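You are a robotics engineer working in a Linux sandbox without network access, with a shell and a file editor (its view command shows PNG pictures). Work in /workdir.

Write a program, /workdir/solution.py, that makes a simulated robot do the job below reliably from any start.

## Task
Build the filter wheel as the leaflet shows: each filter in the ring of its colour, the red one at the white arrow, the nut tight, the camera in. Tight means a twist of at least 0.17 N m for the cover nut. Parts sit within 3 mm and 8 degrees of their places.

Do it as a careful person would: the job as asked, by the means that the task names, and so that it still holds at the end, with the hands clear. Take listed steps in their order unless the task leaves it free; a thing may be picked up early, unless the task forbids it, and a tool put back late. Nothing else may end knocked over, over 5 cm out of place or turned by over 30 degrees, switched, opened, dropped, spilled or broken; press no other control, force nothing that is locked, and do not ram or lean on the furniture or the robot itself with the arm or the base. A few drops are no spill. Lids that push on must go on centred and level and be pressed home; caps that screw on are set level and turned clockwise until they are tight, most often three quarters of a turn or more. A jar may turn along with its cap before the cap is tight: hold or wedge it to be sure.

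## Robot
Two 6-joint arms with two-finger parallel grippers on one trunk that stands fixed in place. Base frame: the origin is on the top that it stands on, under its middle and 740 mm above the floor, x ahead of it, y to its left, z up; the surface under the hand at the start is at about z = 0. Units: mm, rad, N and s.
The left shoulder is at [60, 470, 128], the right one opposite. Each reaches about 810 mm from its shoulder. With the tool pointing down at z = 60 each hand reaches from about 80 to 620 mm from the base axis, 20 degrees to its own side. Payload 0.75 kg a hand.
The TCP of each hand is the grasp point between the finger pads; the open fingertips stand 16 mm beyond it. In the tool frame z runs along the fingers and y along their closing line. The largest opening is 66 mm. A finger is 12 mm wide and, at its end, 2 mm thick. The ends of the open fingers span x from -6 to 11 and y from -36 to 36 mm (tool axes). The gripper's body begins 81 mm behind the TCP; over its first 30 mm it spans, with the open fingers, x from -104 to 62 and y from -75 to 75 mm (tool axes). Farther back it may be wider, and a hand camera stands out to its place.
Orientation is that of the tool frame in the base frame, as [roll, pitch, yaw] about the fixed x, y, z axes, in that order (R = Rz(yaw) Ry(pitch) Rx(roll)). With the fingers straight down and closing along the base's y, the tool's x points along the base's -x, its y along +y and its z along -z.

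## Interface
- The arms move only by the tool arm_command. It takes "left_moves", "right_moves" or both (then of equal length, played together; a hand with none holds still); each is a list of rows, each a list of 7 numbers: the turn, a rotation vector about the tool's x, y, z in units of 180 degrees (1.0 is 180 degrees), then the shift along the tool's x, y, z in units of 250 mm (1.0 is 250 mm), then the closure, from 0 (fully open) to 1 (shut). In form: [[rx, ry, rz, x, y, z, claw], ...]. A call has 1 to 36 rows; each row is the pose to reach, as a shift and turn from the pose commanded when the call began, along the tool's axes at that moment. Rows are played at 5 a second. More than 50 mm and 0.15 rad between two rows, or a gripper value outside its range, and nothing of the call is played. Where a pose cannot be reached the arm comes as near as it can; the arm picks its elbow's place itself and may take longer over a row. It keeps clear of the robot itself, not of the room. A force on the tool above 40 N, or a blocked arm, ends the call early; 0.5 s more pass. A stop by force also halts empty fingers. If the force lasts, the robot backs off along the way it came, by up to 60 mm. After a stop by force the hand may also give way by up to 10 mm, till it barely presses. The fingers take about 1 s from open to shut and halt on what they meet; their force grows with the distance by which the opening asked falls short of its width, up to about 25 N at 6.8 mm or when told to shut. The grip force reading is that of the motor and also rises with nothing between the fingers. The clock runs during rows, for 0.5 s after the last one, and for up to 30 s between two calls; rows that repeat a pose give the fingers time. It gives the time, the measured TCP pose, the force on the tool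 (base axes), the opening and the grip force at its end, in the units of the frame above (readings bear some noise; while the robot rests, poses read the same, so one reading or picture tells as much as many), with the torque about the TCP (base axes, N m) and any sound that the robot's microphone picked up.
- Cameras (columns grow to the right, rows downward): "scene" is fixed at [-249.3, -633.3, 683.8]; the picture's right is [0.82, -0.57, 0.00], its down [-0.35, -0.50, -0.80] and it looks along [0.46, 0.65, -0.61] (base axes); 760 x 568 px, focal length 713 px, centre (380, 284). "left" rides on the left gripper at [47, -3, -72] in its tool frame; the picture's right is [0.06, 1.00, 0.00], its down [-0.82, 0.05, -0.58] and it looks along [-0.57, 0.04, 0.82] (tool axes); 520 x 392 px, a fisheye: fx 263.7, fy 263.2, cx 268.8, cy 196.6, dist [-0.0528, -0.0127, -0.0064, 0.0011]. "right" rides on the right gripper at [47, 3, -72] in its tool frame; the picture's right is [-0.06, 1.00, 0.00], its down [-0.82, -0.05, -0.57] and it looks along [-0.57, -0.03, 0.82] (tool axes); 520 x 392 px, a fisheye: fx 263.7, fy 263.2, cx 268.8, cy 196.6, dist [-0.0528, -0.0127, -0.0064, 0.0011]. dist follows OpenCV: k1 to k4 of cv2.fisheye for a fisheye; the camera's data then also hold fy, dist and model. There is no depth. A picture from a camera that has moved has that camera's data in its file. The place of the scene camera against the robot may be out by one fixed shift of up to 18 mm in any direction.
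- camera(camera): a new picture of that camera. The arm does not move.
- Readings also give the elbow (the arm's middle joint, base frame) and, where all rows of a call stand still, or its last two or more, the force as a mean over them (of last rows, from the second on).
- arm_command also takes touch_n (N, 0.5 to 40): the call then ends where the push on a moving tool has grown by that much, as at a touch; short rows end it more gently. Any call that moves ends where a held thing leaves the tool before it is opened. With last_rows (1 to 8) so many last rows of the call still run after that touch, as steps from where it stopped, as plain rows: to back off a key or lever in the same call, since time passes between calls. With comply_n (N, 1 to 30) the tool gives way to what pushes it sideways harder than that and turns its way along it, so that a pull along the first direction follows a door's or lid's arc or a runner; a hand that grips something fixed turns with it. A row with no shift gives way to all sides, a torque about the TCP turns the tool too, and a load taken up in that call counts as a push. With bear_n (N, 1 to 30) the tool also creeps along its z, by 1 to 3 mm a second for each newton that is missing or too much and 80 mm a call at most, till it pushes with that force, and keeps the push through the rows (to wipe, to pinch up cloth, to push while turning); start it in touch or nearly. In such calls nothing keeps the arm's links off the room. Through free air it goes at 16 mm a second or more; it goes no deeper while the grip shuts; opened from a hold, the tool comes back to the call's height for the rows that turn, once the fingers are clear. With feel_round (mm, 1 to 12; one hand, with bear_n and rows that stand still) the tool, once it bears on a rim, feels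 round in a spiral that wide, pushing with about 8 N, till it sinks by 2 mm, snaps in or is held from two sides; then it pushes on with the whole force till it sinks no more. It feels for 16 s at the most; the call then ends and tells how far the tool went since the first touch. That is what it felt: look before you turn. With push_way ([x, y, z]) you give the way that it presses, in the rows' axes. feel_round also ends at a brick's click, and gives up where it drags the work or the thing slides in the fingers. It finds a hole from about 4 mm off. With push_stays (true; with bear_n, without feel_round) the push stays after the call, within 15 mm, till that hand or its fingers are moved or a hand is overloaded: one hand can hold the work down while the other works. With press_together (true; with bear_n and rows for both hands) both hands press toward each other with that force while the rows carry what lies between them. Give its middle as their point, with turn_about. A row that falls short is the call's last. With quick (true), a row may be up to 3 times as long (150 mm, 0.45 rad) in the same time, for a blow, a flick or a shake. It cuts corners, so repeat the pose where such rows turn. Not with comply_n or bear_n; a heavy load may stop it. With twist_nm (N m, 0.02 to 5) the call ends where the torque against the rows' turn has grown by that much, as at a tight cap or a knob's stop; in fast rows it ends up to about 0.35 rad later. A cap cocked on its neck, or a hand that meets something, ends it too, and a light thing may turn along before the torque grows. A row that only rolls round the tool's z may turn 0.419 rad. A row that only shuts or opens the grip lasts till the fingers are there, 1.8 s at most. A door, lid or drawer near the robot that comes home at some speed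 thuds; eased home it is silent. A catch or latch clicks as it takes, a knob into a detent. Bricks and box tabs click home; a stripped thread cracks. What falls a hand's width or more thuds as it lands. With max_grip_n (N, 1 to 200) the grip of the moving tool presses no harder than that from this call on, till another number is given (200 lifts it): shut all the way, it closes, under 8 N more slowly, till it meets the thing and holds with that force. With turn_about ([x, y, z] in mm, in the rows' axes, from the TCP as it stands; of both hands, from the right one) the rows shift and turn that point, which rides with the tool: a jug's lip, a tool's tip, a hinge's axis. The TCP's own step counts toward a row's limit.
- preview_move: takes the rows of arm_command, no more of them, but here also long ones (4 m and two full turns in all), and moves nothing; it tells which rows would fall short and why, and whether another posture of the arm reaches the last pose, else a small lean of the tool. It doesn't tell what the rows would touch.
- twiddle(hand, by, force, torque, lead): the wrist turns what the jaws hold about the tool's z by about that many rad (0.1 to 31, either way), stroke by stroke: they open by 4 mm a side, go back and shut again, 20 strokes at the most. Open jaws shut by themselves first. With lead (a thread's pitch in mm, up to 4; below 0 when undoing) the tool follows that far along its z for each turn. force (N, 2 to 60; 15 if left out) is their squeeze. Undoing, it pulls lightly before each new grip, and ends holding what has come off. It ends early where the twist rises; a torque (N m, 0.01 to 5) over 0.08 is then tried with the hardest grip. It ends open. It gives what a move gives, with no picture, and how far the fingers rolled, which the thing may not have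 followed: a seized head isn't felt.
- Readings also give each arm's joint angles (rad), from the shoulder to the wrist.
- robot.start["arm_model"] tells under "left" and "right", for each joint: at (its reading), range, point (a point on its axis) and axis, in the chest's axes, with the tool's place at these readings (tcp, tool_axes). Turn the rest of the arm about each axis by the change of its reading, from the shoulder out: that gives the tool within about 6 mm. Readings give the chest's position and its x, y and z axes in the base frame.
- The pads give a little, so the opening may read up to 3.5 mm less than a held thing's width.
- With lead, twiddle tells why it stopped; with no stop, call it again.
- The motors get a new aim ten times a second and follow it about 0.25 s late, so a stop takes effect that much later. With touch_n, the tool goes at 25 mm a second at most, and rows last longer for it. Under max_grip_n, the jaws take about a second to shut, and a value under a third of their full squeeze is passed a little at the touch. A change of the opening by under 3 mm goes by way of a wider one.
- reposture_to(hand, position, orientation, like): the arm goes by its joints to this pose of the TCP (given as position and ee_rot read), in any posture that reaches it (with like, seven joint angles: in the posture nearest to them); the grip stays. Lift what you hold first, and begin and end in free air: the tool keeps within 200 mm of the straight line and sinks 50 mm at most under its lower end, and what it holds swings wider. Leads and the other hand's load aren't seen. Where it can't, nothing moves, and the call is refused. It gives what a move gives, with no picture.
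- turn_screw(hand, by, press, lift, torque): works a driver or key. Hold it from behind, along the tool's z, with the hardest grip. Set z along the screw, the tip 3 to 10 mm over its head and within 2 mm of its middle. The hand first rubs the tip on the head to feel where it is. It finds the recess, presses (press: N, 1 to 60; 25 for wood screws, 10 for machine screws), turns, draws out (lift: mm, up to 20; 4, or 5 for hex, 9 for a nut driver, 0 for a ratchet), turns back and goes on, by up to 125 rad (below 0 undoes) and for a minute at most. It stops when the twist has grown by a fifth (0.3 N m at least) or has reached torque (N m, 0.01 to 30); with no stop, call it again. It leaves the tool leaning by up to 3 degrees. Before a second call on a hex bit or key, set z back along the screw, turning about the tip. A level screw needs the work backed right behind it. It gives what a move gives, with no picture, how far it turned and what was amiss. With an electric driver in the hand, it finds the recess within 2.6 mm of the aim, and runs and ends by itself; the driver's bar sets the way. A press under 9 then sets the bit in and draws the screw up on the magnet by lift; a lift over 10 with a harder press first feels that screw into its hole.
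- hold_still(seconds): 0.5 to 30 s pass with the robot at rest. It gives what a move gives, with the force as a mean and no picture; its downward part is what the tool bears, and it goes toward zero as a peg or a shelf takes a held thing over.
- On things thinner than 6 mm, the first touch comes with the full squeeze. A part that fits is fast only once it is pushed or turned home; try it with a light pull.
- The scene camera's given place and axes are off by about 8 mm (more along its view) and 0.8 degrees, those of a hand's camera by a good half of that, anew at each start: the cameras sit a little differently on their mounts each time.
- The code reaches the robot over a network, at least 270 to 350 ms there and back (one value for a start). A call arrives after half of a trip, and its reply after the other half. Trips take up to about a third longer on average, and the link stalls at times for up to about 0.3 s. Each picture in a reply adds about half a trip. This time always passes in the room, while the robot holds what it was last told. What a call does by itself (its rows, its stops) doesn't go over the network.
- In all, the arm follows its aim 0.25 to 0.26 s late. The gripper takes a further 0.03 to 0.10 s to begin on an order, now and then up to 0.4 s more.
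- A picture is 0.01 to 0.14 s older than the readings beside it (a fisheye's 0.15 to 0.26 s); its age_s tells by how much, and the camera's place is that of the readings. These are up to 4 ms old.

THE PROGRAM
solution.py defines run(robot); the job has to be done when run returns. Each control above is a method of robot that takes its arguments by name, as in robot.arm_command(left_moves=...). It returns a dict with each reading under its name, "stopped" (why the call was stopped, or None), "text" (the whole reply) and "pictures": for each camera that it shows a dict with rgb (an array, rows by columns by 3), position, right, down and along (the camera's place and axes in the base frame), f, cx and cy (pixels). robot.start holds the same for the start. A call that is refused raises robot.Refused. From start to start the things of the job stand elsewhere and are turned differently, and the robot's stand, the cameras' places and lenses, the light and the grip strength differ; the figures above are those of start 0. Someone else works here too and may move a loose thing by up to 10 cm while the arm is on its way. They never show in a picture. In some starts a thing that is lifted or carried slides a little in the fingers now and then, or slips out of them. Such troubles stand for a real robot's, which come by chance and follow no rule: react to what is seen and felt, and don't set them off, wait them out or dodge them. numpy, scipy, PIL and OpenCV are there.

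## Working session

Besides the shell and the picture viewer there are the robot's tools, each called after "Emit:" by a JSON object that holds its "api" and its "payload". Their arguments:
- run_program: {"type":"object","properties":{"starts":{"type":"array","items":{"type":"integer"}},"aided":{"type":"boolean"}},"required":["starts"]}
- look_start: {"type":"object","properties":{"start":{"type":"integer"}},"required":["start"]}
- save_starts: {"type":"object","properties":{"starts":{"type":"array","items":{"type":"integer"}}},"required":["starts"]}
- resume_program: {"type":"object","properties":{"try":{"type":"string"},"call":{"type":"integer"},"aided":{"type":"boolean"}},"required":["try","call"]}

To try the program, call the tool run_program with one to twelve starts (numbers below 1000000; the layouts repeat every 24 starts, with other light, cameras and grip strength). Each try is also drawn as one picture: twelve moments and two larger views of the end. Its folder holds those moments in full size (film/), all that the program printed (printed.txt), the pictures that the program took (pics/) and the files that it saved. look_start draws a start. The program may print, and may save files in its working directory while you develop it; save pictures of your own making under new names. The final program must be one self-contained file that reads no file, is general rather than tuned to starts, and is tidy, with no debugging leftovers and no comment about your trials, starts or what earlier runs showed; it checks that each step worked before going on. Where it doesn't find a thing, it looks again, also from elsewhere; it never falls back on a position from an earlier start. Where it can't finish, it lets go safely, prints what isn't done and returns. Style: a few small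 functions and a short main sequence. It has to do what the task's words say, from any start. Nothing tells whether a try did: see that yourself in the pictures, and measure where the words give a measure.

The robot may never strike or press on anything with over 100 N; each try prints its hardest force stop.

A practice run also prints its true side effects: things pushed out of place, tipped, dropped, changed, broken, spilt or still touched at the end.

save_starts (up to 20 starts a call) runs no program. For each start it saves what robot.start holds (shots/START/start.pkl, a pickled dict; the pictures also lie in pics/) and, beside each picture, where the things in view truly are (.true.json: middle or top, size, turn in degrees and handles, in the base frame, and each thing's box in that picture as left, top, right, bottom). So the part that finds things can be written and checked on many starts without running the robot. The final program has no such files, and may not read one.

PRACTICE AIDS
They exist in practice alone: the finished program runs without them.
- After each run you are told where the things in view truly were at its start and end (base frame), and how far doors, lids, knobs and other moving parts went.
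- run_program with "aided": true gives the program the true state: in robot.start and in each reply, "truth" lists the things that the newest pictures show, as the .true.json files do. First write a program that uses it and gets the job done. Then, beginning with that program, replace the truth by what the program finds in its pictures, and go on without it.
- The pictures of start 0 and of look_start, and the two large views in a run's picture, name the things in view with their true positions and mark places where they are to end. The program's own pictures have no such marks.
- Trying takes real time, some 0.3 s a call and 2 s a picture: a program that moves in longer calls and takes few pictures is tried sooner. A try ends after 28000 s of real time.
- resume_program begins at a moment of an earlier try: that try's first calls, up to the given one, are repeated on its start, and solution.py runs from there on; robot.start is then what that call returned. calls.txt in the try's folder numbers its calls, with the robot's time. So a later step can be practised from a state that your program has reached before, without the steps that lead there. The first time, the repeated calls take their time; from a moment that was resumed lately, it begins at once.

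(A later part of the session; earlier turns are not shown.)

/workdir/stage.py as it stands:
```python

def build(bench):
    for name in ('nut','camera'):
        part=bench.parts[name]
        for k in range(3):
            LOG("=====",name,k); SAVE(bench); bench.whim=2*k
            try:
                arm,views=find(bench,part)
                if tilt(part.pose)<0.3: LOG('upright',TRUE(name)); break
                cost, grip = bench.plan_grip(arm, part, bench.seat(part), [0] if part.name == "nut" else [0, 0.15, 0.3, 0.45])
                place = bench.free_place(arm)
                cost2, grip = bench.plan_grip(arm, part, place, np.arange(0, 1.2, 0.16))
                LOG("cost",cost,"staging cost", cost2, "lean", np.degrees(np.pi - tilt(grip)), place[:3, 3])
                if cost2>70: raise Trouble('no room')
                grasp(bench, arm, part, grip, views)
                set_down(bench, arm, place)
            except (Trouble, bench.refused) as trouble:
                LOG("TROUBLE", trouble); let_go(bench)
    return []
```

View /workdir/v/a.png

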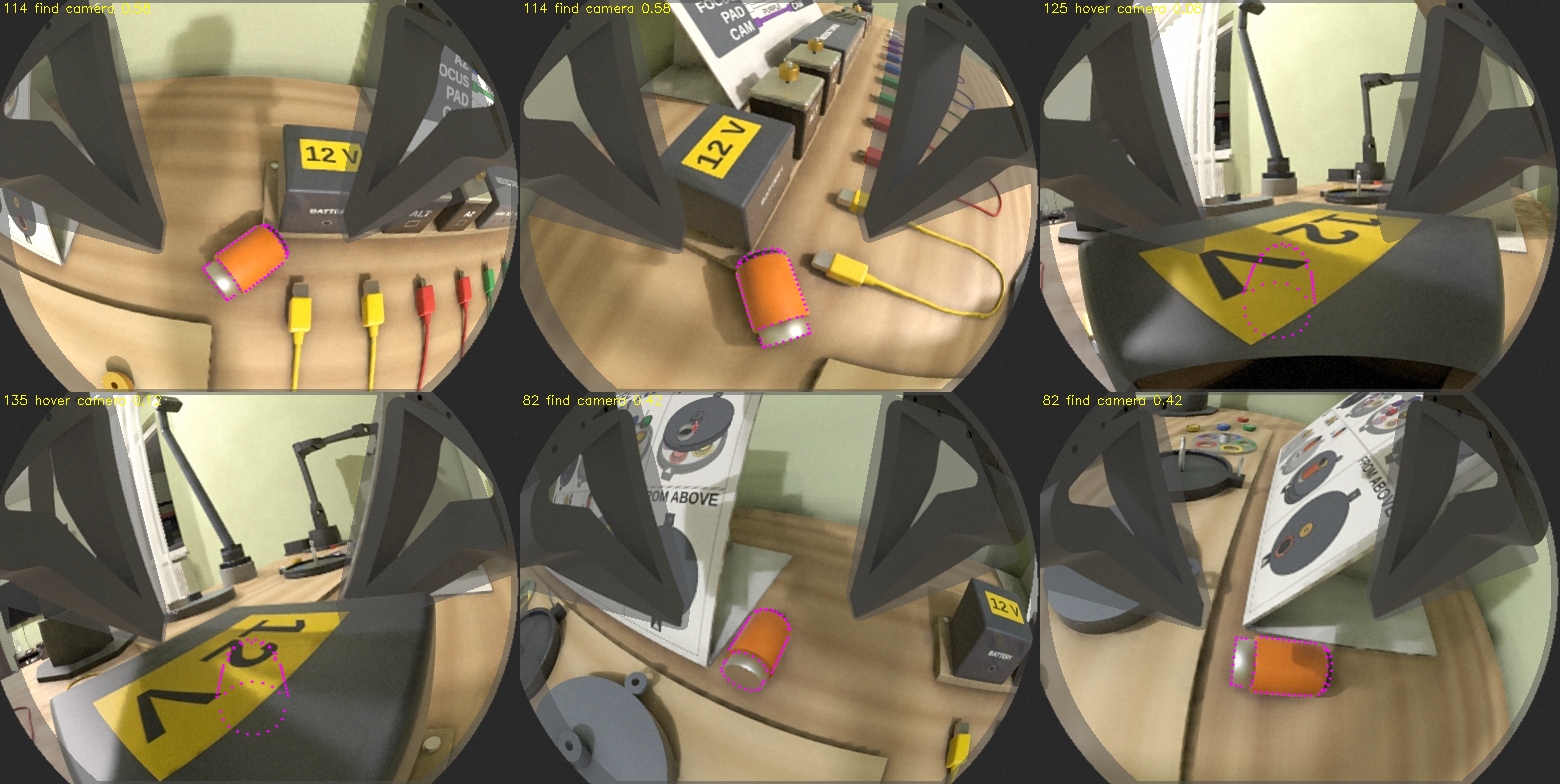

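View /workdir/runs/021_start15/film.png

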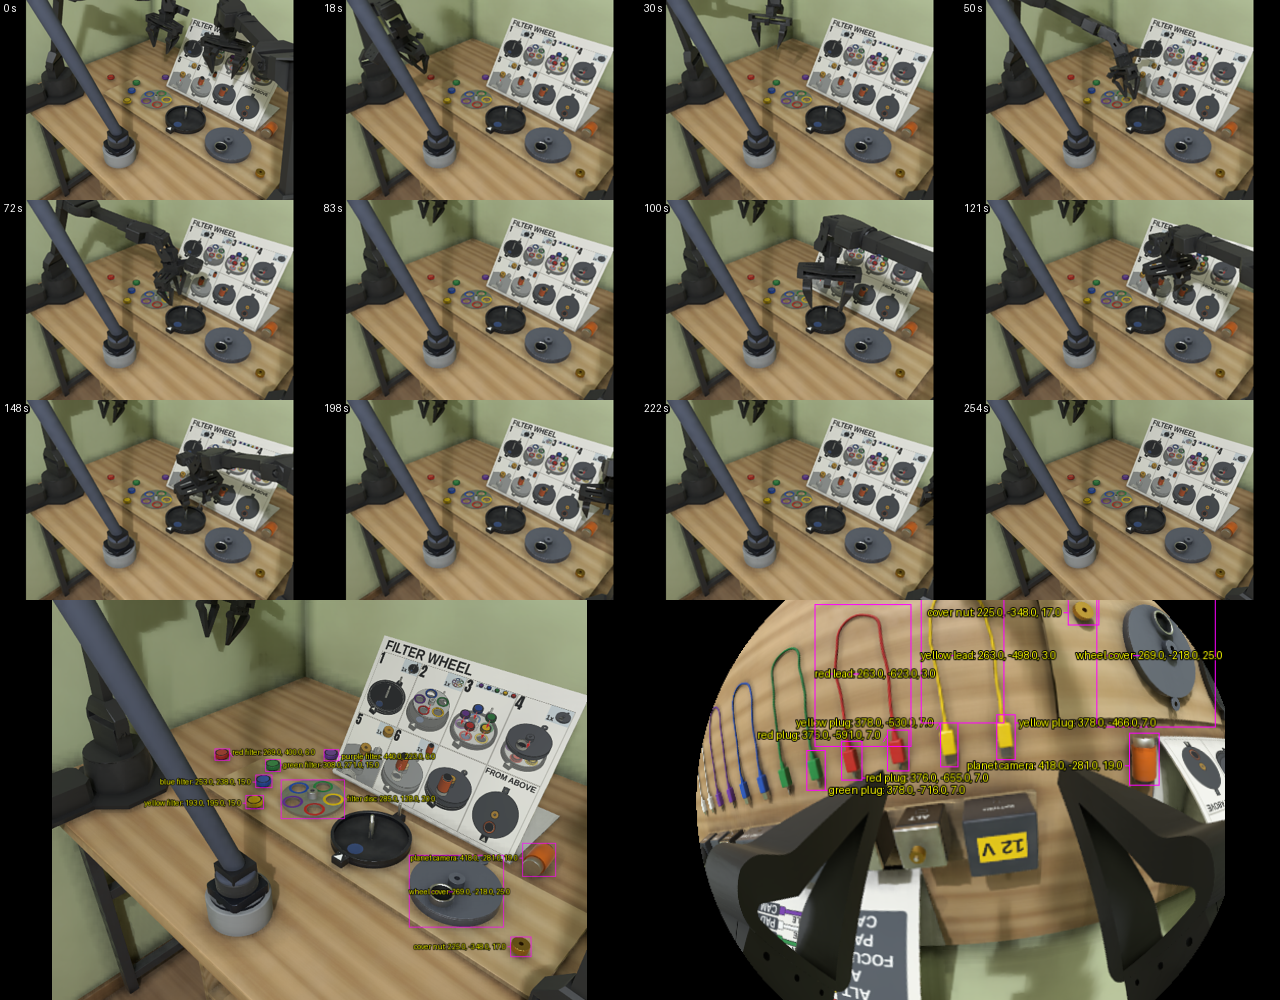

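```bash
cd /workdir && ls && cat build.sh && wc -l src/*.py dbg.py stage.py && cat src/10_head.py src/20_view.py src/30_shapes.py
```

```text
__pycache__
base0.py
base1.py
build.sh
cal.pkl
cal2.pkl
cal3.pkl
dbg.py
dev.py
dv.py
e5.py
e6.py
e7.py
e8.py
e9.py
exp1.py
exp2.py
exp3.py
exp4.py
fing.pkl
g1.py
g10.py
g2.py
g3.py
g4.py
g5.py
g6.py
g7.py
g8.py
g9.py
h1.py
h10.py
h11.py
h12.py
h2.py
h3.py
h4.py
h5.py
h6.py
h7.py
h8.py
h9.py
k1.py
k2.py
k3.py
k4.py
kin.py
mont.py
n1.py
n2.py
n3.py
n4.py
n5.py
n6.py
nuthead.py
old_016.py
p1.py
pics
poses.pkl
replay.py
runs
sh.py
shots
solution.py
src
stage.py
start0
tab.py
tab.txt
tab2.py
v
wide.pkl
#!/bin/bash
# usage: build.sh [extra files]
cd /workdir; cat src/[1-8]*.py "$@" > solution.py; python3 -m py_compile solution.py && wc -l solution.py
   83 src/10_head.py
  181 src/20_view.py
  116 src/30_shapes.py
  172 src/40_arm.py
   92 src/50_find.py
  143 src/60_plan.py
  163 src/70_look.py
  230 src/80_work.py
   50 dbg.py
   19 stage.py
 1249 total
"""Builds the filter wheel: disc, five filters, cover, nut, camera. Lengths in mm, angles in rad."""
import contextlib
import functools
import itertools

import cv2
import numpy as np
from scipy.ndimage import binary_closing, binary_fill_holes, binary_opening, map_coordinates, maximum_filter
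from scipy.optimize import least_squares
from scipy.spatial.transform import Rotation

X, Y, Z = np.eye(3)
DOWN = np.diag([-1.0, 1.0, -1.0])


class Trouble(Exception):
    """A step did not work."""


# ---------------------------------------------------------------- geometry

def turn(vector):
    return cv2.Rodrigues(np.asarray(vector, float))[0]


def turn_vector(matrix):
    return Rotation.from_matrix(matrix[:3, :3]).as_rotvec()


def frame(position=(0, 0, 0), axes=np.eye(3)):
    pose = np.eye(4)
    pose[:3, :3], pose[:3, 3] = axes, position
    return pose


def inverse(pose):
    return frame(-pose[:3, :3].T @ pose[:3, 3], pose[:3, :3].T)


def carry(pose, points):
    return np.asarray(points, float) @ pose[:3, :3].T + pose[:3, 3]


def nudge(pose, change):
    """The pose shifted by change[:3] and turned about its origin by change[3:], in base axes."""
    return frame(pose[:3, 3] + change[:3], turn(change[3:]) @ pose[:3, :3])


def gap(pose, other):
    """The change that takes other to pose."""
    return np.r_[pose[:3, 3] - other[:3, 3], turn_vector(pose[:3, :3] @ other[:3, :3].T)]


def shifted(pose, shift):
    return frame(pose[:3, 3] + shift, pose[:3, :3])


def unit(vector):
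    return vector / (np.linalg.norm(vector, axis=-1, keepdims=True) + 1e-12)


def wrap(angle):
    return (angle + np.pi) % (2 * np.pi) - np.pi


def heading(vector):
    return np.arctan2(vector[1], vector[0])


def tilt(pose):
    return np.arccos(np.clip(pose[2, 2], -1, 1))


def swing(source, target):
    """The shortest turn from one direction to another."""
    axis = np.cross(source, target)
    return turn(unit(axis) * np.arctan2(np.linalg.norm(axis), source @ target))


def levelled(pose):
    return frame(pose[:3, 3], swing(pose[:3, 2], Z) @ pose[:3, :3])


# ---------------------------------------------------------------- pictures

# A colour is (log red/green, log green/blue); a contrast adds log brightness and is inside less outside.
WOOD = np.array([0.19, 0.37])
COLOURS = {"red": (0.93, 0.28), "yellow": (0.17, 1.35), "green": (-0.68, 0.62), "blue": (-0.33, -0.5),
           "purple": (0.37, -0.55), "orange": (0.68, 1.0), "brass": (0.25, 1.05)}
DARKER, LIGHTER = np.array([0, 0, -1.0]), np.array([0, 0, 1.0])
GREY_ON_WOOD, BLACK_ON_WOOD = np.r_[-WOOD, 0], np.r_[-WOOD, -0.3]


def contrast(colour, behind=(0, 0)):
    return np.r_[np.subtract(COLOURS[colour], behind), 0]


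def sample(image, pixels):
    rows = [pixels[..., 1], pixels[..., 0]]
    if image.ndim == 2:
        return map_coordinates(image, rows, order=1)
    return np.stack([map_coordinates(image[..., k], rows, order=1) for k in range(image.shape[2])], -1)


class View:
    """A fisheye picture with the camera's pose and its colours balanced on the wood."""

    def __init__(self, picture, pose):
        self.pose, self.lens = pose, picture["dist"]
        self.focal = np.array([picture["f"], picture["fy"]])
        self.centre = np.array([picture["cx"], picture["cy"]])
        self.rgb = picture["rgb"].astype(np.float32)
        red, green, blue = np.moveaxis(np.log(cv2.GaussianBlur(self.rgb, (0, 0), 0.7) + 6), -1, 0)
        self.tone = np.dstack([red - green, green - blue, np.maximum(np.maximum(red, green), blue)])
        wood = (abs(self.tone[..., 0] - 0.25) < 0.23) & (abs(self.tone[..., 1] - 0.47) < 0.28) & (self.tone[..., 2] > 4.1)
        self.tone -= (np.median(self.tone[wood], 0) - np.r_[WOOD, 0]) if wood.mean() > 0.03 else np.array([0, 0, 5])
        rows, columns = np.indices(red.shape)
        self.clear = np.hypot(columns - red.shape[1] / 2, rows - red.shape[0] / 2) < red.shape[1] / 2 - 8
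        self.clear[:3] = self.clear[-3:] = False

    def bend(self, angle):
        return 1 + sum(k * angle ** (2 * n + 2) for n, k in enumerate(self.lens))

    def project(self, points):
        local = carry(inverse(self.pose), points)
        side = np.hypot(local[..., 0], local[..., 1]) + 1e-9
        angle = np.minimum(np.arctan2(side, local[..., 2]), 1.4)
        return local[..., :2] * (angle * self.bend(angle) / side)[..., None] * self.focal + self.centre

    def rays(self, pixels):
        flat = (np.asarray(pixels, float) - self.centre) / self.focal
        angle = side = np.linalg.norm(flat, axis=-1, keepdims=True) + 1e-9
        for _ in range(8):
            angle = side / self.bend(np.minimum(angle, 1.3))
        return np.concatenate([flat * np.sin(angle) / side, np.cos(angle)], -1) @ self.pose[:3, :3].T

    def at_height(self, pixels, height):
        rays = self.rays(pixels)
        return self.pose[:3, 3] + rays * (height - self.pose[2, 3]) / np.minimum(rays[..., 2:], -1e-3)

    def hide(self, points, margin=5):
        """Leaves out the part of the picture that the hull of these points covers."""
        mask = np.zeros(self.clear.shape, np.uint8)
        hull = cv2.convexHull(np.int32(self.project(points).round()))
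        cv2.fillConvexPoly(mask, hull, 1)
        cv2.polylines(mask, [hull], True, 1, 2 * margin + 1)
        self.clear &= mask == 0

    def shows(self, pixels):
        return sample(self.clear.astype(np.float32), pixels) > 0.9

    def share(self, colour):
        """How much each pixel looks like the colour, from 0 to 1."""
        if colour == "not wood":
            return np.clip(np.linalg.norm(self.tone[..., :2] - 1.2 * WOOD, axis=-1) / 0.1 - 2.2, 0, 1) * self.clear
        origin = WOOD if colour in ("yellow", "orange", "brass") else np.zeros(2)
        way = np.array(COLOURS[colour]) - origin
        chroma = self.tone[..., :2] - origin
        along, across = chroma @ way / (way @ way), abs(chroma @ [way[1], -way[0]]) / (way @ way)
        like = np.clip(along / 0.2 - 1.6, 0, 1) * np.clip((0.5 - across / (abs(along) + 0.1)) / 0.15, 0, 1) * (self.tone[..., 2] > -1.5)
        if colour == "brass":  # It is paler than yellow paint, and its glare is white.
            like = np.maximum(like * np.clip(6 - 3 * cv2.dilate(along, np.ones((3, 3))), 0, 1), self.rgb[..., :2].min(-1) > 245)
        return np.float32(like * self.clear)

    def from_above(self, image, places):
        """The image's values at a grid of places, weighted by how steeply these are seen."""
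        steep = np.clip(unit(self.pose[:3, 3] - places)[..., 2] - 0.45, 0, 1)
        return steep * cv2.remap(image.astype(np.float32), self.project(places).astype(np.float32), None, cv2.INTER_LINEAR)


# ---------------------------------------------------------------- outlines and their fit
# An outline is rows of: point, tangent, outward direction, contrast.

def edge(points, tangents, outward, colour):
    return np.hstack([np.broadcast_to(part, points.shape) for part in (points, tangents, outward, colour)])


def circle(centre, radius, colour, middle=0.0, half=np.pi):
    count = max(4, int(half * (4 + radius / 7)))
    angles = middle + half * (2 * (np.arange(count) + 0.5) / count - 1)
    outward = np.c_[np.cos(angles), np.sin(angles), np.zeros(count)]
    return edge(np.add(centre, radius * outward), np.cross(Z, outward), outward, colour)


def line(start, end, outward, colour, count=6):
    points = np.linspace(start, end, count + 2)[1:-1]
    return edge(points, unit(np.subtract(end, start)), outward, colour)


def facing(centre, radius, eye):
    """Middle and half width of the arc of an upright cylinder that faces the eye."""
    way = eye[:2] - centre[:2]
    return heading(way), np.arccos(min(1.0, radius / (np.linalg.norm(way) + 1e-9)))


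def flanks(centre, radius, low, high, eye, colour, count=6):
    middle, half = facing(np.array(centre), radius, eye)
    ways = [turn(Z * (middle + side * half))[:, 0] for side in (1, -1)]
    return np.vstack([line(centre + radius * way + low * Z, centre + radius * way + high * Z, way, colour, count)
                      for way in ways])[:2 * count * (half > 0.5)]


def drum(radius, low, high, eye, colour):
    """The silhouette of a cylinder about the z axis."""
    middle, half = facing(np.zeros(3), radius, eye)
    parts = [flanks(np.zeros(3), radius, low, high, eye, colour, max(2, int((high - low) / 4)))]
    for height, way in ((high, 1), (low, -1)):
        face_seen = way * (eye[2] - height) > 0
        rim = circle(height * Z, radius, colour, middle + np.pi * face_seen, np.pi - half if face_seen else half)
        rim[:, 6:9] += way * Z * (not face_seen) * 9 if half > 0.3 else 0
        parts.append(rim[:len(rim) * int(face_seen or half > 0.3)])
    return np.vstack(parts)


def find_edges(view, pose, outline, reach):
    """Looks across each outline point for its edge. Gives the points seen, their edges, normals and strengths."""
    points = carry(pose, outline[:, :3])
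    pixels = view.project(points)
    keep = view.shows(pixels)
    outline, points, pixels = outline[keep], points[keep], pixels[keep]
    along = unit(view.project(points + 0.1 * outline[:, 3:6] @ pose[:3, :3].T) - pixels)
    normals = np.c_[along[:, 1], -along[:, 0]]
    outward = view.project(points + 0.1 * outline[:, 6:9] @ pose[:3, :3].T) - pixels
    normals *= np.where((normals * outward).sum(1) < 0, -1, 1)[:, None]
    steps = np.arange(-reach - 1.5, reach + 1.6, 0.5)
    across = pixels[:, None] + steps[:, None] * normals[:, None]
    tones = (sample(view.tone, across) * unit(outline[:, None, 9:])).sum(-1)
    drop, steps = (tones[:, :-4] - tones[:, 4:]) * view.shows(across[:, 2:-2]), steps[2:-2]
    rgb = sample(view.rgb, across)
    sharp = np.linalg.norm(rgb[:, 1:-3] - rgb[:, 3:-1], axis=-1)
    best = 1 + np.argmax((np.sqrt(np.maximum(drop, 0)) * np.exp(-0.5 * (steps / reach) ** 2))[:, 1:-1], 1)
    near = abs(np.arange(len(steps)) - best[:, None]) <= 2
    peak, rows = 1 + np.argmax((sharp * near)[:, 1:-1], 1), np.arange(len(best))
    before, top, after = sharp[rows, peak - 1], sharp[rows, peak], sharp[rows, peak + 1]
    offset = steps[peak] + 0.5 * np.clip(0.5 * (after - before) / np.maximum(2 * top - before - after, 1e-3), -1, 1)
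    trust = np.clip(drop[rows, best] / np.linalg.norm(outline[:, 9:], axis=1) / 0.17 - 0.4, 0, 1)
    return outline[:, :3], pixels + offset[:, None] * normals, normals, trust


class Fit:
    """The pose of an outline in some views, drawn towards a guess of the given spread (three mm, three rad)."""

    def __init__(self, views, shape, guess, spread, search=4):
        self.pose, prior = guess, np.diag(1 / np.square(spread))
        widest = max(3, search * views[0].focal[0] / min(np.linalg.norm(view.pose[:3, 3] - guess[:3, 3]) for view in views))
        for reach in [widest, *np.geomspace(widest, 2, 2 + int(2.5 * np.log(widest / 2))), 2]:
            outlines = [shape(carry(inverse(self.pose), view.pose[:3, 3])) for view in views]
            found = [find_edges(view, self.pose, outline, reach) for view, outline in zip(views, outlines)]
            trust = np.concatenate([edges[3] for edges in found])
            for _ in range(2):
                poses = np.array([nudge(self.pose, change) for change in np.vstack([np.zeros(6), 1e-4 * np.eye(6)])])
                misses = np.hstack([((view.project(points @ poses[:, :3, :3].transpose(0, 2, 1) + poses[:, None, :3, 3])
                                      - edges) * normals).sum(-1) for view, (points, edges, normals, _) in zip(views, found)])
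                miss, slopes = misses[0], (misses[1:] - misses[0]) / 1e-4
                weighted = slopes * trust / (1 + (miss / (0.22 * reach)) ** 2) / (0.5 * reach) ** 2
                self.certainty = weighted @ slopes.T
                pull = weighted @ miss + prior @ gap(self.pose, guess)
                self.pose = nudge(self.pose, -np.linalg.solve(self.certainty + prior, pull))
        self.score = (trust * np.exp(-miss ** 2)).sum() / max(len(trust), 0.35 * sum(map(len, outlines)))

    def __lt__(self, other):
        return self.score < other.score


# ---------------------------------------------------------------- the parts
# Each part's frame has its origin in the middle of its underside. The white arrow, the red ring and the port lie along -x.

FILTERS = ("red", "yellow", "green", "blue", "purple")
RINGS = {colour: turn(Z * k * 2 * np.pi / 5) @ [-42, 0, 6] for k, colour in enumerate(FILTERS)}
PORT = np.array([-42, 0, 29.5])
ORDER = ("disc", *FILTERS[::-1], "cover", "nut", "camera")
# For each part: what it sits on, where, and how far above that it first meets its guide.
SEATS = {"disc": ("housing", 10 * Z, 51), "cover": ("housing", 17.2 * Z, 43), "nut": ("cover", 31 * Z, 12),
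         "camera": ("cover", PORT - 10.7 * Z, 11), **{colour: ("disc", RINGS[colour] - 3.6 * Z, 4) for colour in FILTERS}}
FINGER = np.array([[8.5, 0, 16.5], [-2, 0, 16.5], [8.5, 2, 16.5], [-29, 7, -57], [17, 22, -26], [21, 45, -33], [-29, 45, -57]])


def finger_shape(eye):
    """The edges of the open fingers, in the tool frame."""
    parts = []
    for mirror in ([1, 1, 1], [1, -1, 1]):
        corners = np.array([[8.5, 33, 16.7], [-1.8, 32.87, 16.5], [-28.56, 40.45, -56.5], [7.9, 35.6, 16.1], [15.7, 51, -20.9]])
        near, far, root, back, shoulder = corners * mirror
        parts += [line(near, far, -Y * mirror, DARKER, 5), line(far, root, -Y * mirror, DARKER, 14),
                  line(back, shoulder, X, DARKER, 10)]
    return np.vstack(parts)


def housing_shape(eye):
    middle, half = facing(np.zeros(3), 72, eye)
    arrow = np.array([[-73.85, 0, 17.2], [-88.6, 8.5, 17.2], [-88.6, -8.5, 17.2]])
    rim = np.vstack([circle(17 * Z, 72, BLACK_ON_WOOD, middle + np.pi, np.pi - half),
                     circle(0 * Z, 71.5, BLACK_ON_WOOD, middle, half)[:99 * (half > 0.3)]])
    return np.vstack([rim[abs(rim[:, 1]) > 16], circle([-42, 0, 10.1], 14, contrast("blue")),
                      flanks(np.zeros(3), 3.8, 15, 38, eye, LIGHTER), flanks(np.zeros(3), 3.1, 45, 57, eye, LIGHTER)]
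                     + [line(arrow[k], arrow[k - 1], arrow.mean(0) - arrow[k - 2], LIGHTER, 5) for k in range(3)])


def disc_shape(eye):
    parts = [circle(6 * Z, 63, GREY_ON_WOOD), circle(21 * Z, 4.15, DARKER)]
    for colour, centre in RINGS.items():
        parts += [circle(centre, 20.3, contrast(colour)), circle(centre, 14.35, -contrast(colour, WOOD / 2))]
    return np.vstack(parts)


def cover_shape(eye):
    middle, half = facing(np.zeros(3), 72, eye)
    rim = np.vstack([circle(17.3 * Z, 72, GREY_ON_WOOD, middle + np.pi, np.pi - half),
                     circle(0 * Z, 72, GREY_ON_WOOD, middle, half)[:99 * (half > 0.3)]])
    return np.vstack([rim[rim[:, 0] < 71], circle(31 * Z, 4.3, DARKER), circle(PORT, 19.5, LIGHTER),
                      circle(PORT, 16.25, DARKER), circle([81, 0, 17.3], 9.7, GREY_ON_WOOD, 0, 2.2),
                      circle([81, 0, 17.3], 3.3, -GREY_ON_WOOD)])


def filter_top(eye):
    """The black ring alone: a filter's body does not stand out from the ring of its colour."""
    return np.vstack([circle(12.5 * Z, 14.6, DARKER), circle(12.5 * Z, 12.27, LIGHTER)])


def filter_shape(colour):
    return lambda eye: np.vstack([drum(16.07, 4.07, 10.2, eye, contrast(colour, WOOD))] + [filter_top(eye)] * int(eye[2] > 20))


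def nut_shape(eye):
    brass = contrast("brass", WOOD)
    boss = np.vstack([drum(7.5, 0, 3, eye, brass)[:99 * int(eye[2] < 4)], circle(0 * Z, 3.17, DARKER)[:99 * int(eye[2] < -20)]])
    return np.vstack([drum(12.44, 4.1, 15, eye, brass), circle(15 * Z, 3.17, DARKER) if eye[2] > 35 else boss])


def camera_shape(eye):
    """An orange body between a silver nose and a black cap."""
    orange, (middle, half) = contrast("orange", WOOD), facing(np.zeros(3), 18.25, eye)
    if eye[2] - 60 > 1.5 * np.hypot(*eye[:2]):
        return np.vstack([drum(18.25, 12, 56, eye, orange), circle(60 * Z, 15.3, -contrast("orange"))])
    parts = [flanks(np.zeros(3), 18.25, 12, 56, eye, orange, 11), drum(15.7, 0, 12, eye, GREY_ON_WOOD), drum(15.3, 56, 60, eye, 2 * DARKER)]
    parts[1:] = parts[1][parts[1][:, 2] < 9], parts[2][parts[2][:, 2] > 59.9]
    for height, way, colour in ((12, -1, [1, 1, -1]), (56, 1, [-0.5, -0.5, 1.6])):
        rim = circle(height * Z, 15.6 if way * (eye[2] - height) > 0 else 18.25, np.array(colour), middle, 0.85 * half)
        parts.append(np.c_[rim[:, :6], np.tile(way * Z, (len(rim), 1)), rim[:, 9:]])
    return np.vstack(parts)


class Part:
    """A round part: its look, its bulk as (x, radius, height) cylinders, the (width, height) of its grip,
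    the (tilt, number of headings) in which it may lie, and where it was last seen."""

    def __init__(self, name, colour, outline, bulk, grip, lies):
        self.name, self.colour, self.outline, self.bulk, self.grip, self.lies = name, colour, outline, bulk, grip, lies
        self.radius, self.height = bulk[0][1:]
        self.round, self.core = len(bulk) == 1, {"camera": 34, "nut": 9.5}.get(name, self.height / 2)
        self.spread = np.array([10, 10, 8] + [min(0.25, 5 / self.radius)] * 2 + [0.4])
        self.pose, self.leads, self.placed, self.seated = None, [], False, False
        self.hull = np.vstack([circle([x, 0, z], radius, DARKER)[:, :3] for x, radius, height in bulk for z in (0, height)])

    def shape(self, eye):
        return filter_top(eye) if self.placed and self.name in FILTERS else self.outline(eye)

    def middle(self, pose=None):
        """The middle of what bears its colour."""
        return carry(self.pose if pose is None else pose, self.core * Z)

    def guesses(self, place, floor):
        for angle, count in self.lies:
            height = floor + self.core * abs(np.cos(angle)) + self.radius * np.sin(angle) * (angle > 1)
            for step in range(count):
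                axes = turn(Z * step * 2 * np.pi / count) @ turn(Y * angle)
                yield frame(place + (height - place[2]) * Z - axes[:, 2] * self.core, axes)


def all_parts():
    upright_or_lying = [(0, 1), (np.pi / 2, 12)]
    parts = [Part("housing", "not wood", housing_shape, [(0, 72, 17), (0, 6, 59), (81.5, 6, 41), (-81, 10, 17)], None, [(0, 12)]),
             Part("disc", "not wood", disc_shape, [(0, 63, 6), (0, 8, 21)], (20, 9.5), [(0, 16)]),
             Part("cover", "not wood", cover_shape, [(0, 72, 17.3), (-42, 19.5, 29.5), (81, 10, 17.3)], (26, 20.5), [(0, 16)]),
             Part("nut", "brass", nut_shape, [(0, 12.5, 15)], (25, 7), upright_or_lying),
             Part("camera", "orange", camera_shape, [(0, 18.5, 60)], (37, 36), upright_or_lying)]
    parts += [Part(colour, colour, filter_shape(colour), [(0, 16, 12.5)], (32, 6.3), [(0, 1), (0.5, 6)]) for colour in FILTERS]
    return {part.name: part for part in parts}
```

```bash
cd /workdir && cat src/40_arm.py src/50_find.py
```

```text
# ---------------------------------------------------------------- the arms

JOINTS = [0, 1, 3, 4, 5, 6]
FRICTION = np.array([4.5, 9, 7.5, 2, 0.5, 6]) / 1000
SAG = np.array([0, 4.3, 3, 13, 18, 0]) / 1e5
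WIDEST, TIP, WRIST, LINK, STRETCH = 66, 16.3, 200, 303, 597


def camera_pose(picture):
    return frame(picture["position"], Rotation.from_matrix(np.transpose([picture[k] for k in ("right", "down", "along")])).as_matrix())


def fingers(opening):
    return [(FINGER + opening / 2 * Y) * [1, side, 1] for side in (1, -1)]


class Arm:
    """One arm, with its joints' offsets, its camera's mount and the play that friction leaves in each joint."""

    def __init__(self, robot, side):
        self.robot, self.side, self.sign = robot, side, 1 if side == "left" else -1
        model, chest = robot.start["arm_model"][side], robot.start["chest position"]
        self.zero, self.limits, self.pivots, self.axes = (np.array(model[key])[JOINTS] for key in ("at", "range", "point", "axis"))
        self.pivots, self.axes = self.pivots + chest, unit(self.axes)
        self.home = frame(np.add(model["tcp"], chest), Rotation.from_matrix(np.transpose(model["tool_axes"])).as_matrix())
        self.offsets, self.slack, self.closure = np.zeros(6), np.zeros(6), 0.0
        self.note(robot.start)
        self.goal, self.load, self.held, self.wall = self.joints, None, None, np.inf
        self.mount = self.told_mount = inverse(self.pose) @ camera_pose(robot.start["pictures"][side])

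    def forward(self, joints):
        """The tool's pose and Jacobian."""
        moved, axes, pivots = np.eye(4), [], []
        for axis, pivot, angle in zip(self.axes, self.pivots, joints - self.zero):
            axes.append(moved[:3, :3] @ axis)
            pivots.append(carry(moved, pivot))
            step = turn(axis * angle)
            moved = moved @ frame(pivot - step @ pivot, step)
        pose = moved @ self.home
        return pose, np.hstack([np.cross(axes, pose[:3, 3] - pivots), axes]).T

    def solve(self, pose, joints=None):
        """The joint angles for a pose, near the given ones or else with the elbow up; None if it is out of reach."""
        if joints is None:
            bearing = heading(carry(pose, -WRIST * Z) - self.pivots[1])
            roll = wrap(heading(np.cross(pose[:3, 1], Z)) - bearing)
            joints = np.array([-self.sign * bearing, 0.2, 1.6, 0, 1.3, self.sign * roll])
        for _ in range(25):
            reached, jacobian = self.forward(joints)
            step = np.linalg.solve(jacobian, gap(pose, reached))
            joints = joints + step / max(1, abs(step).max() / 0.35)
            if abs(step).max() < 1e-4:
                return joints
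        return None

    def note(self, reply):
        read = {key[len(self.side) + 1:]: value for key, value in reply.items() if key.startswith(self.side)}
        pose = frame(read["position"], Rotation.from_euler("xyz", read["ee_rot"]).as_matrix())
        self.joints = self.solve(pose, np.array(read["joint angles"])[JOINTS])
        self.opening, self.force, self.twist, self.reply = read["opening"], read["force"], -pose[:3, 2] @ read["ft_torque"], reply

    @property
    def pose(self):
        return self.forward(self.joints + self.offsets)[0]

    @property
    def wound(self):
        """How far the last joint is turned clockwise, as seen along the tool."""
        return self.joints[5] * np.sign(self.axes[5] @ self.home[:3, 2])

    def elbow_room(self, pose):
        """How far the elbow stays from the wall on the left; it swings back as the hand nears the shoulder."""
        wrist = carry(pose, -WRIST * Z) - self.pivots[1]
        rise = np.arctan2(wrist[2], np.hypot(*wrist[:2])) + np.arccos(min(1, np.linalg.norm(wrist) / LINK / 2))
        return self.wall - 40 - self.pivots[1, 1] - LINK * np.cos(rise) * np.sin(heading(wrist))

    def within_reach(self, pose, stretch=STRETCH):
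        """The pose, moved in or out if the arm would be all but stretched or its elbow at the wall."""
        wrist = carry(pose, -WRIST * Z) - self.pivots[1]
        outward = unit(wrist * [1, 1, 0])
        for _ in range(20):
            pose = shifted(pose, 4 * outward * (self.elbow_room(pose) < 14 and wrist[1] < 0))
        return shifted(pose, -outward * 1.2 * max(np.linalg.norm(wrist) - stretch, 0))

    def aim(self, joints, slack):
        """The pose to command so that the joints come to rest at these readings."""
        pose, jacobian = self.forward(joints)
        lever = jacobian[2] - 130 * np.cross(jacobian[3:].T, pose[:3, 2])[:, 2]
        return self.forward(joints + SAG * lever + slack)[0]

    def send(self, rows, **options):
        """Plays (turn, shift) rows with the present closure. Gives the reason if they were stopped."""
        rows = [[*np.divide(row[:3], np.pi), *np.divide(row[3:], 250), self.closure] for row in rows]
        self.note(self.robot.arm_command(**{self.side + "_moves": np.array(rows).tolist()}, **options))
        if self.reply["stopped"]:
            self.goal, self.slack = self.joints, np.zeros(6)
        return self.reply["stopped"]

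    def play(self, poses, rest=1, keep=0.0, **options):
        """Plays tool poses as rows, each aimed ahead of the friction. Of the last miss the share `keep` is not made up for."""
        joints, slack, rows = self.joints + keep * (self.goal - self.joints), self.slack, []
        origin = inverse(self.aim(joints, slack))
        for pose in poses:
            goal = self.solve(pose, joints + self.offsets)
            if goal is None:
                raise Trouble("a pose is out of reach")
            way = np.clip((goal - self.offsets - joints) / 0.0012, -1, 1)
            slack, joints = slack + way ** 2 * (np.sign(way) * FRICTION - slack), goal - self.offsets
            row = origin @ self.aim(joints, slack)
            rows.append([*turn_vector(row), *row[:3, 3]])
        self.goal, self.slack = joints, slack
        return self.send(rows + rows[-1:] * rest, **options)

    def move(self, pose, step=35, rest=1, **options):
        """Goes straight to a pose, turning the way that the joints allow."""
        while True:
            start, here, goal = self.joints + self.offsets, self.pose[:3, 3], self.solve(pose)
            if goal is None:
                raise Trouble("a pose is out of reach")
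            turns = [self.forward(start + (goal - start) * share)[0][:3, :3] for share in np.linspace(0, 1, 7)]
            angle = sum(np.linalg.norm(turn_vector(a.T @ b)) for a, b in zip(turns, turns[1:]))
            count = int(max(np.linalg.norm(pose[:3, 3] - here) / step, angle / 0.11)) + 1
            shares = np.arange(1, count + 1)[:min(30, int(2.6 / max(angle, 1e-6) * count))] / count
            poses = [self.within_reach(frame(here + (pose[:3, 3] - here) * share, self.forward(start + (goal - start) * share)[0][:3, :3]),
                                       STRETCH + 5) for share in shares]
            if self.play(poses, rest, **options):
                raise Trouble(f"the {self.side} hand was {self.reply['stopped']}")
            if len(shares) == count:
                return

    def creep(self, pose, point, keep=0.6):
        """A fine move that takes a point of the tool to its place in the pose; sideways it goes by the wrist, which sticks least."""
        here = self.forward(self.joints + keep * (self.goal - self.joints) + self.offsets)[0]
        miss, lever, twist = carry(pose, point) - carry(here, point), here[:3, :3] @ (point + WRIST * Z), gap(pose, here)[3:]
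        miss[2] *= abs(miss[2]) > 1.2
        axes = turn(Z * twist[2]) @ swing(unit(lever), unit(lever + miss * [1, 1, 0])) @ here[:3, :3]
        axes = axes if np.linalg.norm(turn_vector(axes.T @ pose[:3, :3])) < 0.018 else pose[:3, :3]
        if self.play([frame(carry(here, point) + miss - axes @ point, axes)], keep=keep):
            raise Trouble(f"the {self.side} hand was {self.reply['stopped']}")

    def settle(self, pose, point=TIP * Z, within=0.7):
        """Corrects small misses till the point of the tool rests at its place."""
        for _ in range(6):
            if np.linalg.norm((carry(pose, point) - carry(self.pose, point)) * [1, 1, 0.35]) < within:
                break
            self.creep(pose, point, 0.4)

    def roll(self, angle, step, **options):
        """Turns the hand about its own axis."""
        stopped = self.send([[0, 0, at, 0, 0, 0] for at in np.linspace(0, angle, int(abs(angle) / step) + 2)[1:]], **options)
        self.goal = self.joints
        return stopped

    def grip(self, opening):
        self.closure = float(np.clip(1 - opening / WIDEST, 0, 1))
        self.send([np.zeros(6)] * 3)

    def look(self):
        picture = self.robot.camera(camera=self.side)["pictures"][self.side]
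        self.joints = self.solve(camera_pose(picture) @ inverse(self.told_mount), self.joints)
        return self.view(picture, self.joints)

    def view(self, picture, joints):
        """The picture as seen from these joint readings, with the fingers left out."""
        tool = self.forward(joints + self.offsets)[0]
        view = View(picture, tool @ self.mount)
        view.picture, view.joints = picture, joints
        for finger in fingers(self.opening):
            view.hide(carry(tool, finger), 3)
        return view


# ---------------------------------------------------------------- finding things

TABLE, BOARD = np.array([[-60, -600], [560, 620]]), 9


def grid_of(corners, step, height):
    places = np.mgrid[corners[0, 0]:corners[1, 0]:step, corners[0, 1]:corners[1, 1]:step].transpose(1, 2, 0)
    return np.dstack([places, np.full(places.shape[:2], height)])


def fuse(views, colour, places):
    """How much each place of a grid looks like the colour over all views, and whether it is seen."""
    seen = sum(view.from_above(view.clear, places) for view in views)
    return sum(view.from_above(view.share(colour), places) for view in views) / (seen + 0.02), seen / (seen + 0.02)


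def blobs(views, part, corners, floor):
    """The places between the corners that look most like the part, by colour and size, and how much they do."""
    step, rim = min(3.0, part.radius / 6), 1.1 * part.radius + 14
    places = grid_of(corners + [[-rim], [rim]], step, floor + 0.7 * min(part.height, 36))
    like, seen = fuse(views, part.colour, places)
    radii = step * np.hypot(*np.indices([2 * int(rim / step) + 1] * 2) - int(rim / step))
    inner, outer = (radii < part.radius) * (0.3 + 2 * (radii / 72) ** 4), 1.0 * (abs(radii - rim + 5) < 5)
    match = sum(sign * cv2.filter2D(like, -1, kernel) / np.maximum(cv2.filter2D(seen, -1, kernel), 0.55 * kernel.sum())
                for sign, kernel in ((1, inner), (-0.8, outer)))
    match *= ((places[..., :2] > corners[0]) & (places[..., :2] < corners[1])).all(-1)
    for _ in range(3 if part.radius > 50 else 7):
        best = np.unravel_index(match.argmax(), match.shape)
        if match[best] > 0.25:
            yield places[best], match[best]
        match *= np.linalg.norm(places - places[best], axis=-1) > 1.7 * part.radius


def around(place, reach):
    return place[:2] + np.array([[-reach], [reach]])


def spot(views, part, corners, floor=5):
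    """Fits of the part at its likeliest places between the corners, the best first."""
    fits = []
    for place, match in blobs(views, part, corners, floor):
        best = sorted(views, key=lambda view: np.linalg.norm(view.pose[:3, 3] - place) / (view.shows(view.project(place[None]))[0] + 0.1))[:2]
        fits.append(max(Fit(best, part.shape, guess, part.spread, 3 + part.radius / 10) for guess in part.guesses(place, floor)))
        fits[-1].score *= min(1, 0.3 + 1.5 * match)
    return sorted(fits, reverse=True)


def polish(views, part, pose):
    """The best of several fits that start near a pose."""
    middle = frame(part.core * Z)
    turns = [0 * Z, *0.12 * np.eye(3), *-0.12 * np.eye(3)] + [np.pi * X] * int(tilt(pose) > 1)
    return max(Fit(views, part.shape, pose @ middle @ frame(axes=turn(vector)) @ inverse(middle), part.spread, search)
               for vector in turns for search in (2.5, 6))


def find_fingers(arm, views):
    """Corrects the camera's mount by the fingers, which stay dark and still in every picture."""
    picture = dict(views[0].picture, rgb=np.max([view.rgb for view in views], 0))
    fit = Fit([View(picture, arm.mount)], finger_shape, np.eye(4), [5, 5, 6, 0.007, 0.007, 0.007], 14)
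    if fit.score < 0.6:
        raise Trouble(f"the {arm.side} camera does not show the fingers")
    arm.mount = inverse(fit.pose) @ arm.mount


def calibrate(arms, sightings):
    """Finds the joints' offsets and cameras' mounts with which all (arm, view, fit) sightings of the housing agree. Gives its pose."""
    if min(sum(sighting[0] is arm for sighting in sightings) for arm in arms) < 3:
        raise Trouble("the housing is not seen well enough")
    base, tips = levelled(sightings[0][2].pose), frame(TIP * Z)
    base[2, 3] = BOARD
    spread = np.array([[0.03, 0.02, 0.02, 0.05, 0.03, 0.04] + [0.3] * 3 + [0.004] * 3] * 2 + [[50, 50, 1.5, 0.002, 0.002, 1] * 2])
    floor = np.diag(np.square([0.3, 0.3, 0.3, 0.002, 0.002, 0.002]))
    weights = [np.linalg.inv(np.linalg.cholesky(np.linalg.inv(fit.certainty + 1e-3 * np.eye(6)) + floor)) for _, _, fit in sightings]

    def unpack(values):
        *rows, last = values.reshape(3, 12) * spread
        return {arm: (row[:6], nudge(tips, row[6:]) @ inverse(tips) @ arm.mount) for arm, row in zip(arms, rows)}, nudge(base, last[:6])

    def misses(values):
        trial, housing = unpack(values)
        return np.concatenate([values] + [
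            weight @ gap(arm.forward(view.joints + trial[arm][0])[0] @ trial[arm][1] @ inverse(view.pose) @ fit.pose, housing)
            for weight, (arm, view, fit) in zip(weights, sightings)])

    found, housing = unpack(least_squares(misses, np.zeros(36), loss="soft_l1", f_scale=2, ftol=1e-5).x)
    for arm in arms:
        arm.offsets, arm.mount = found[arm]
    return housing
```

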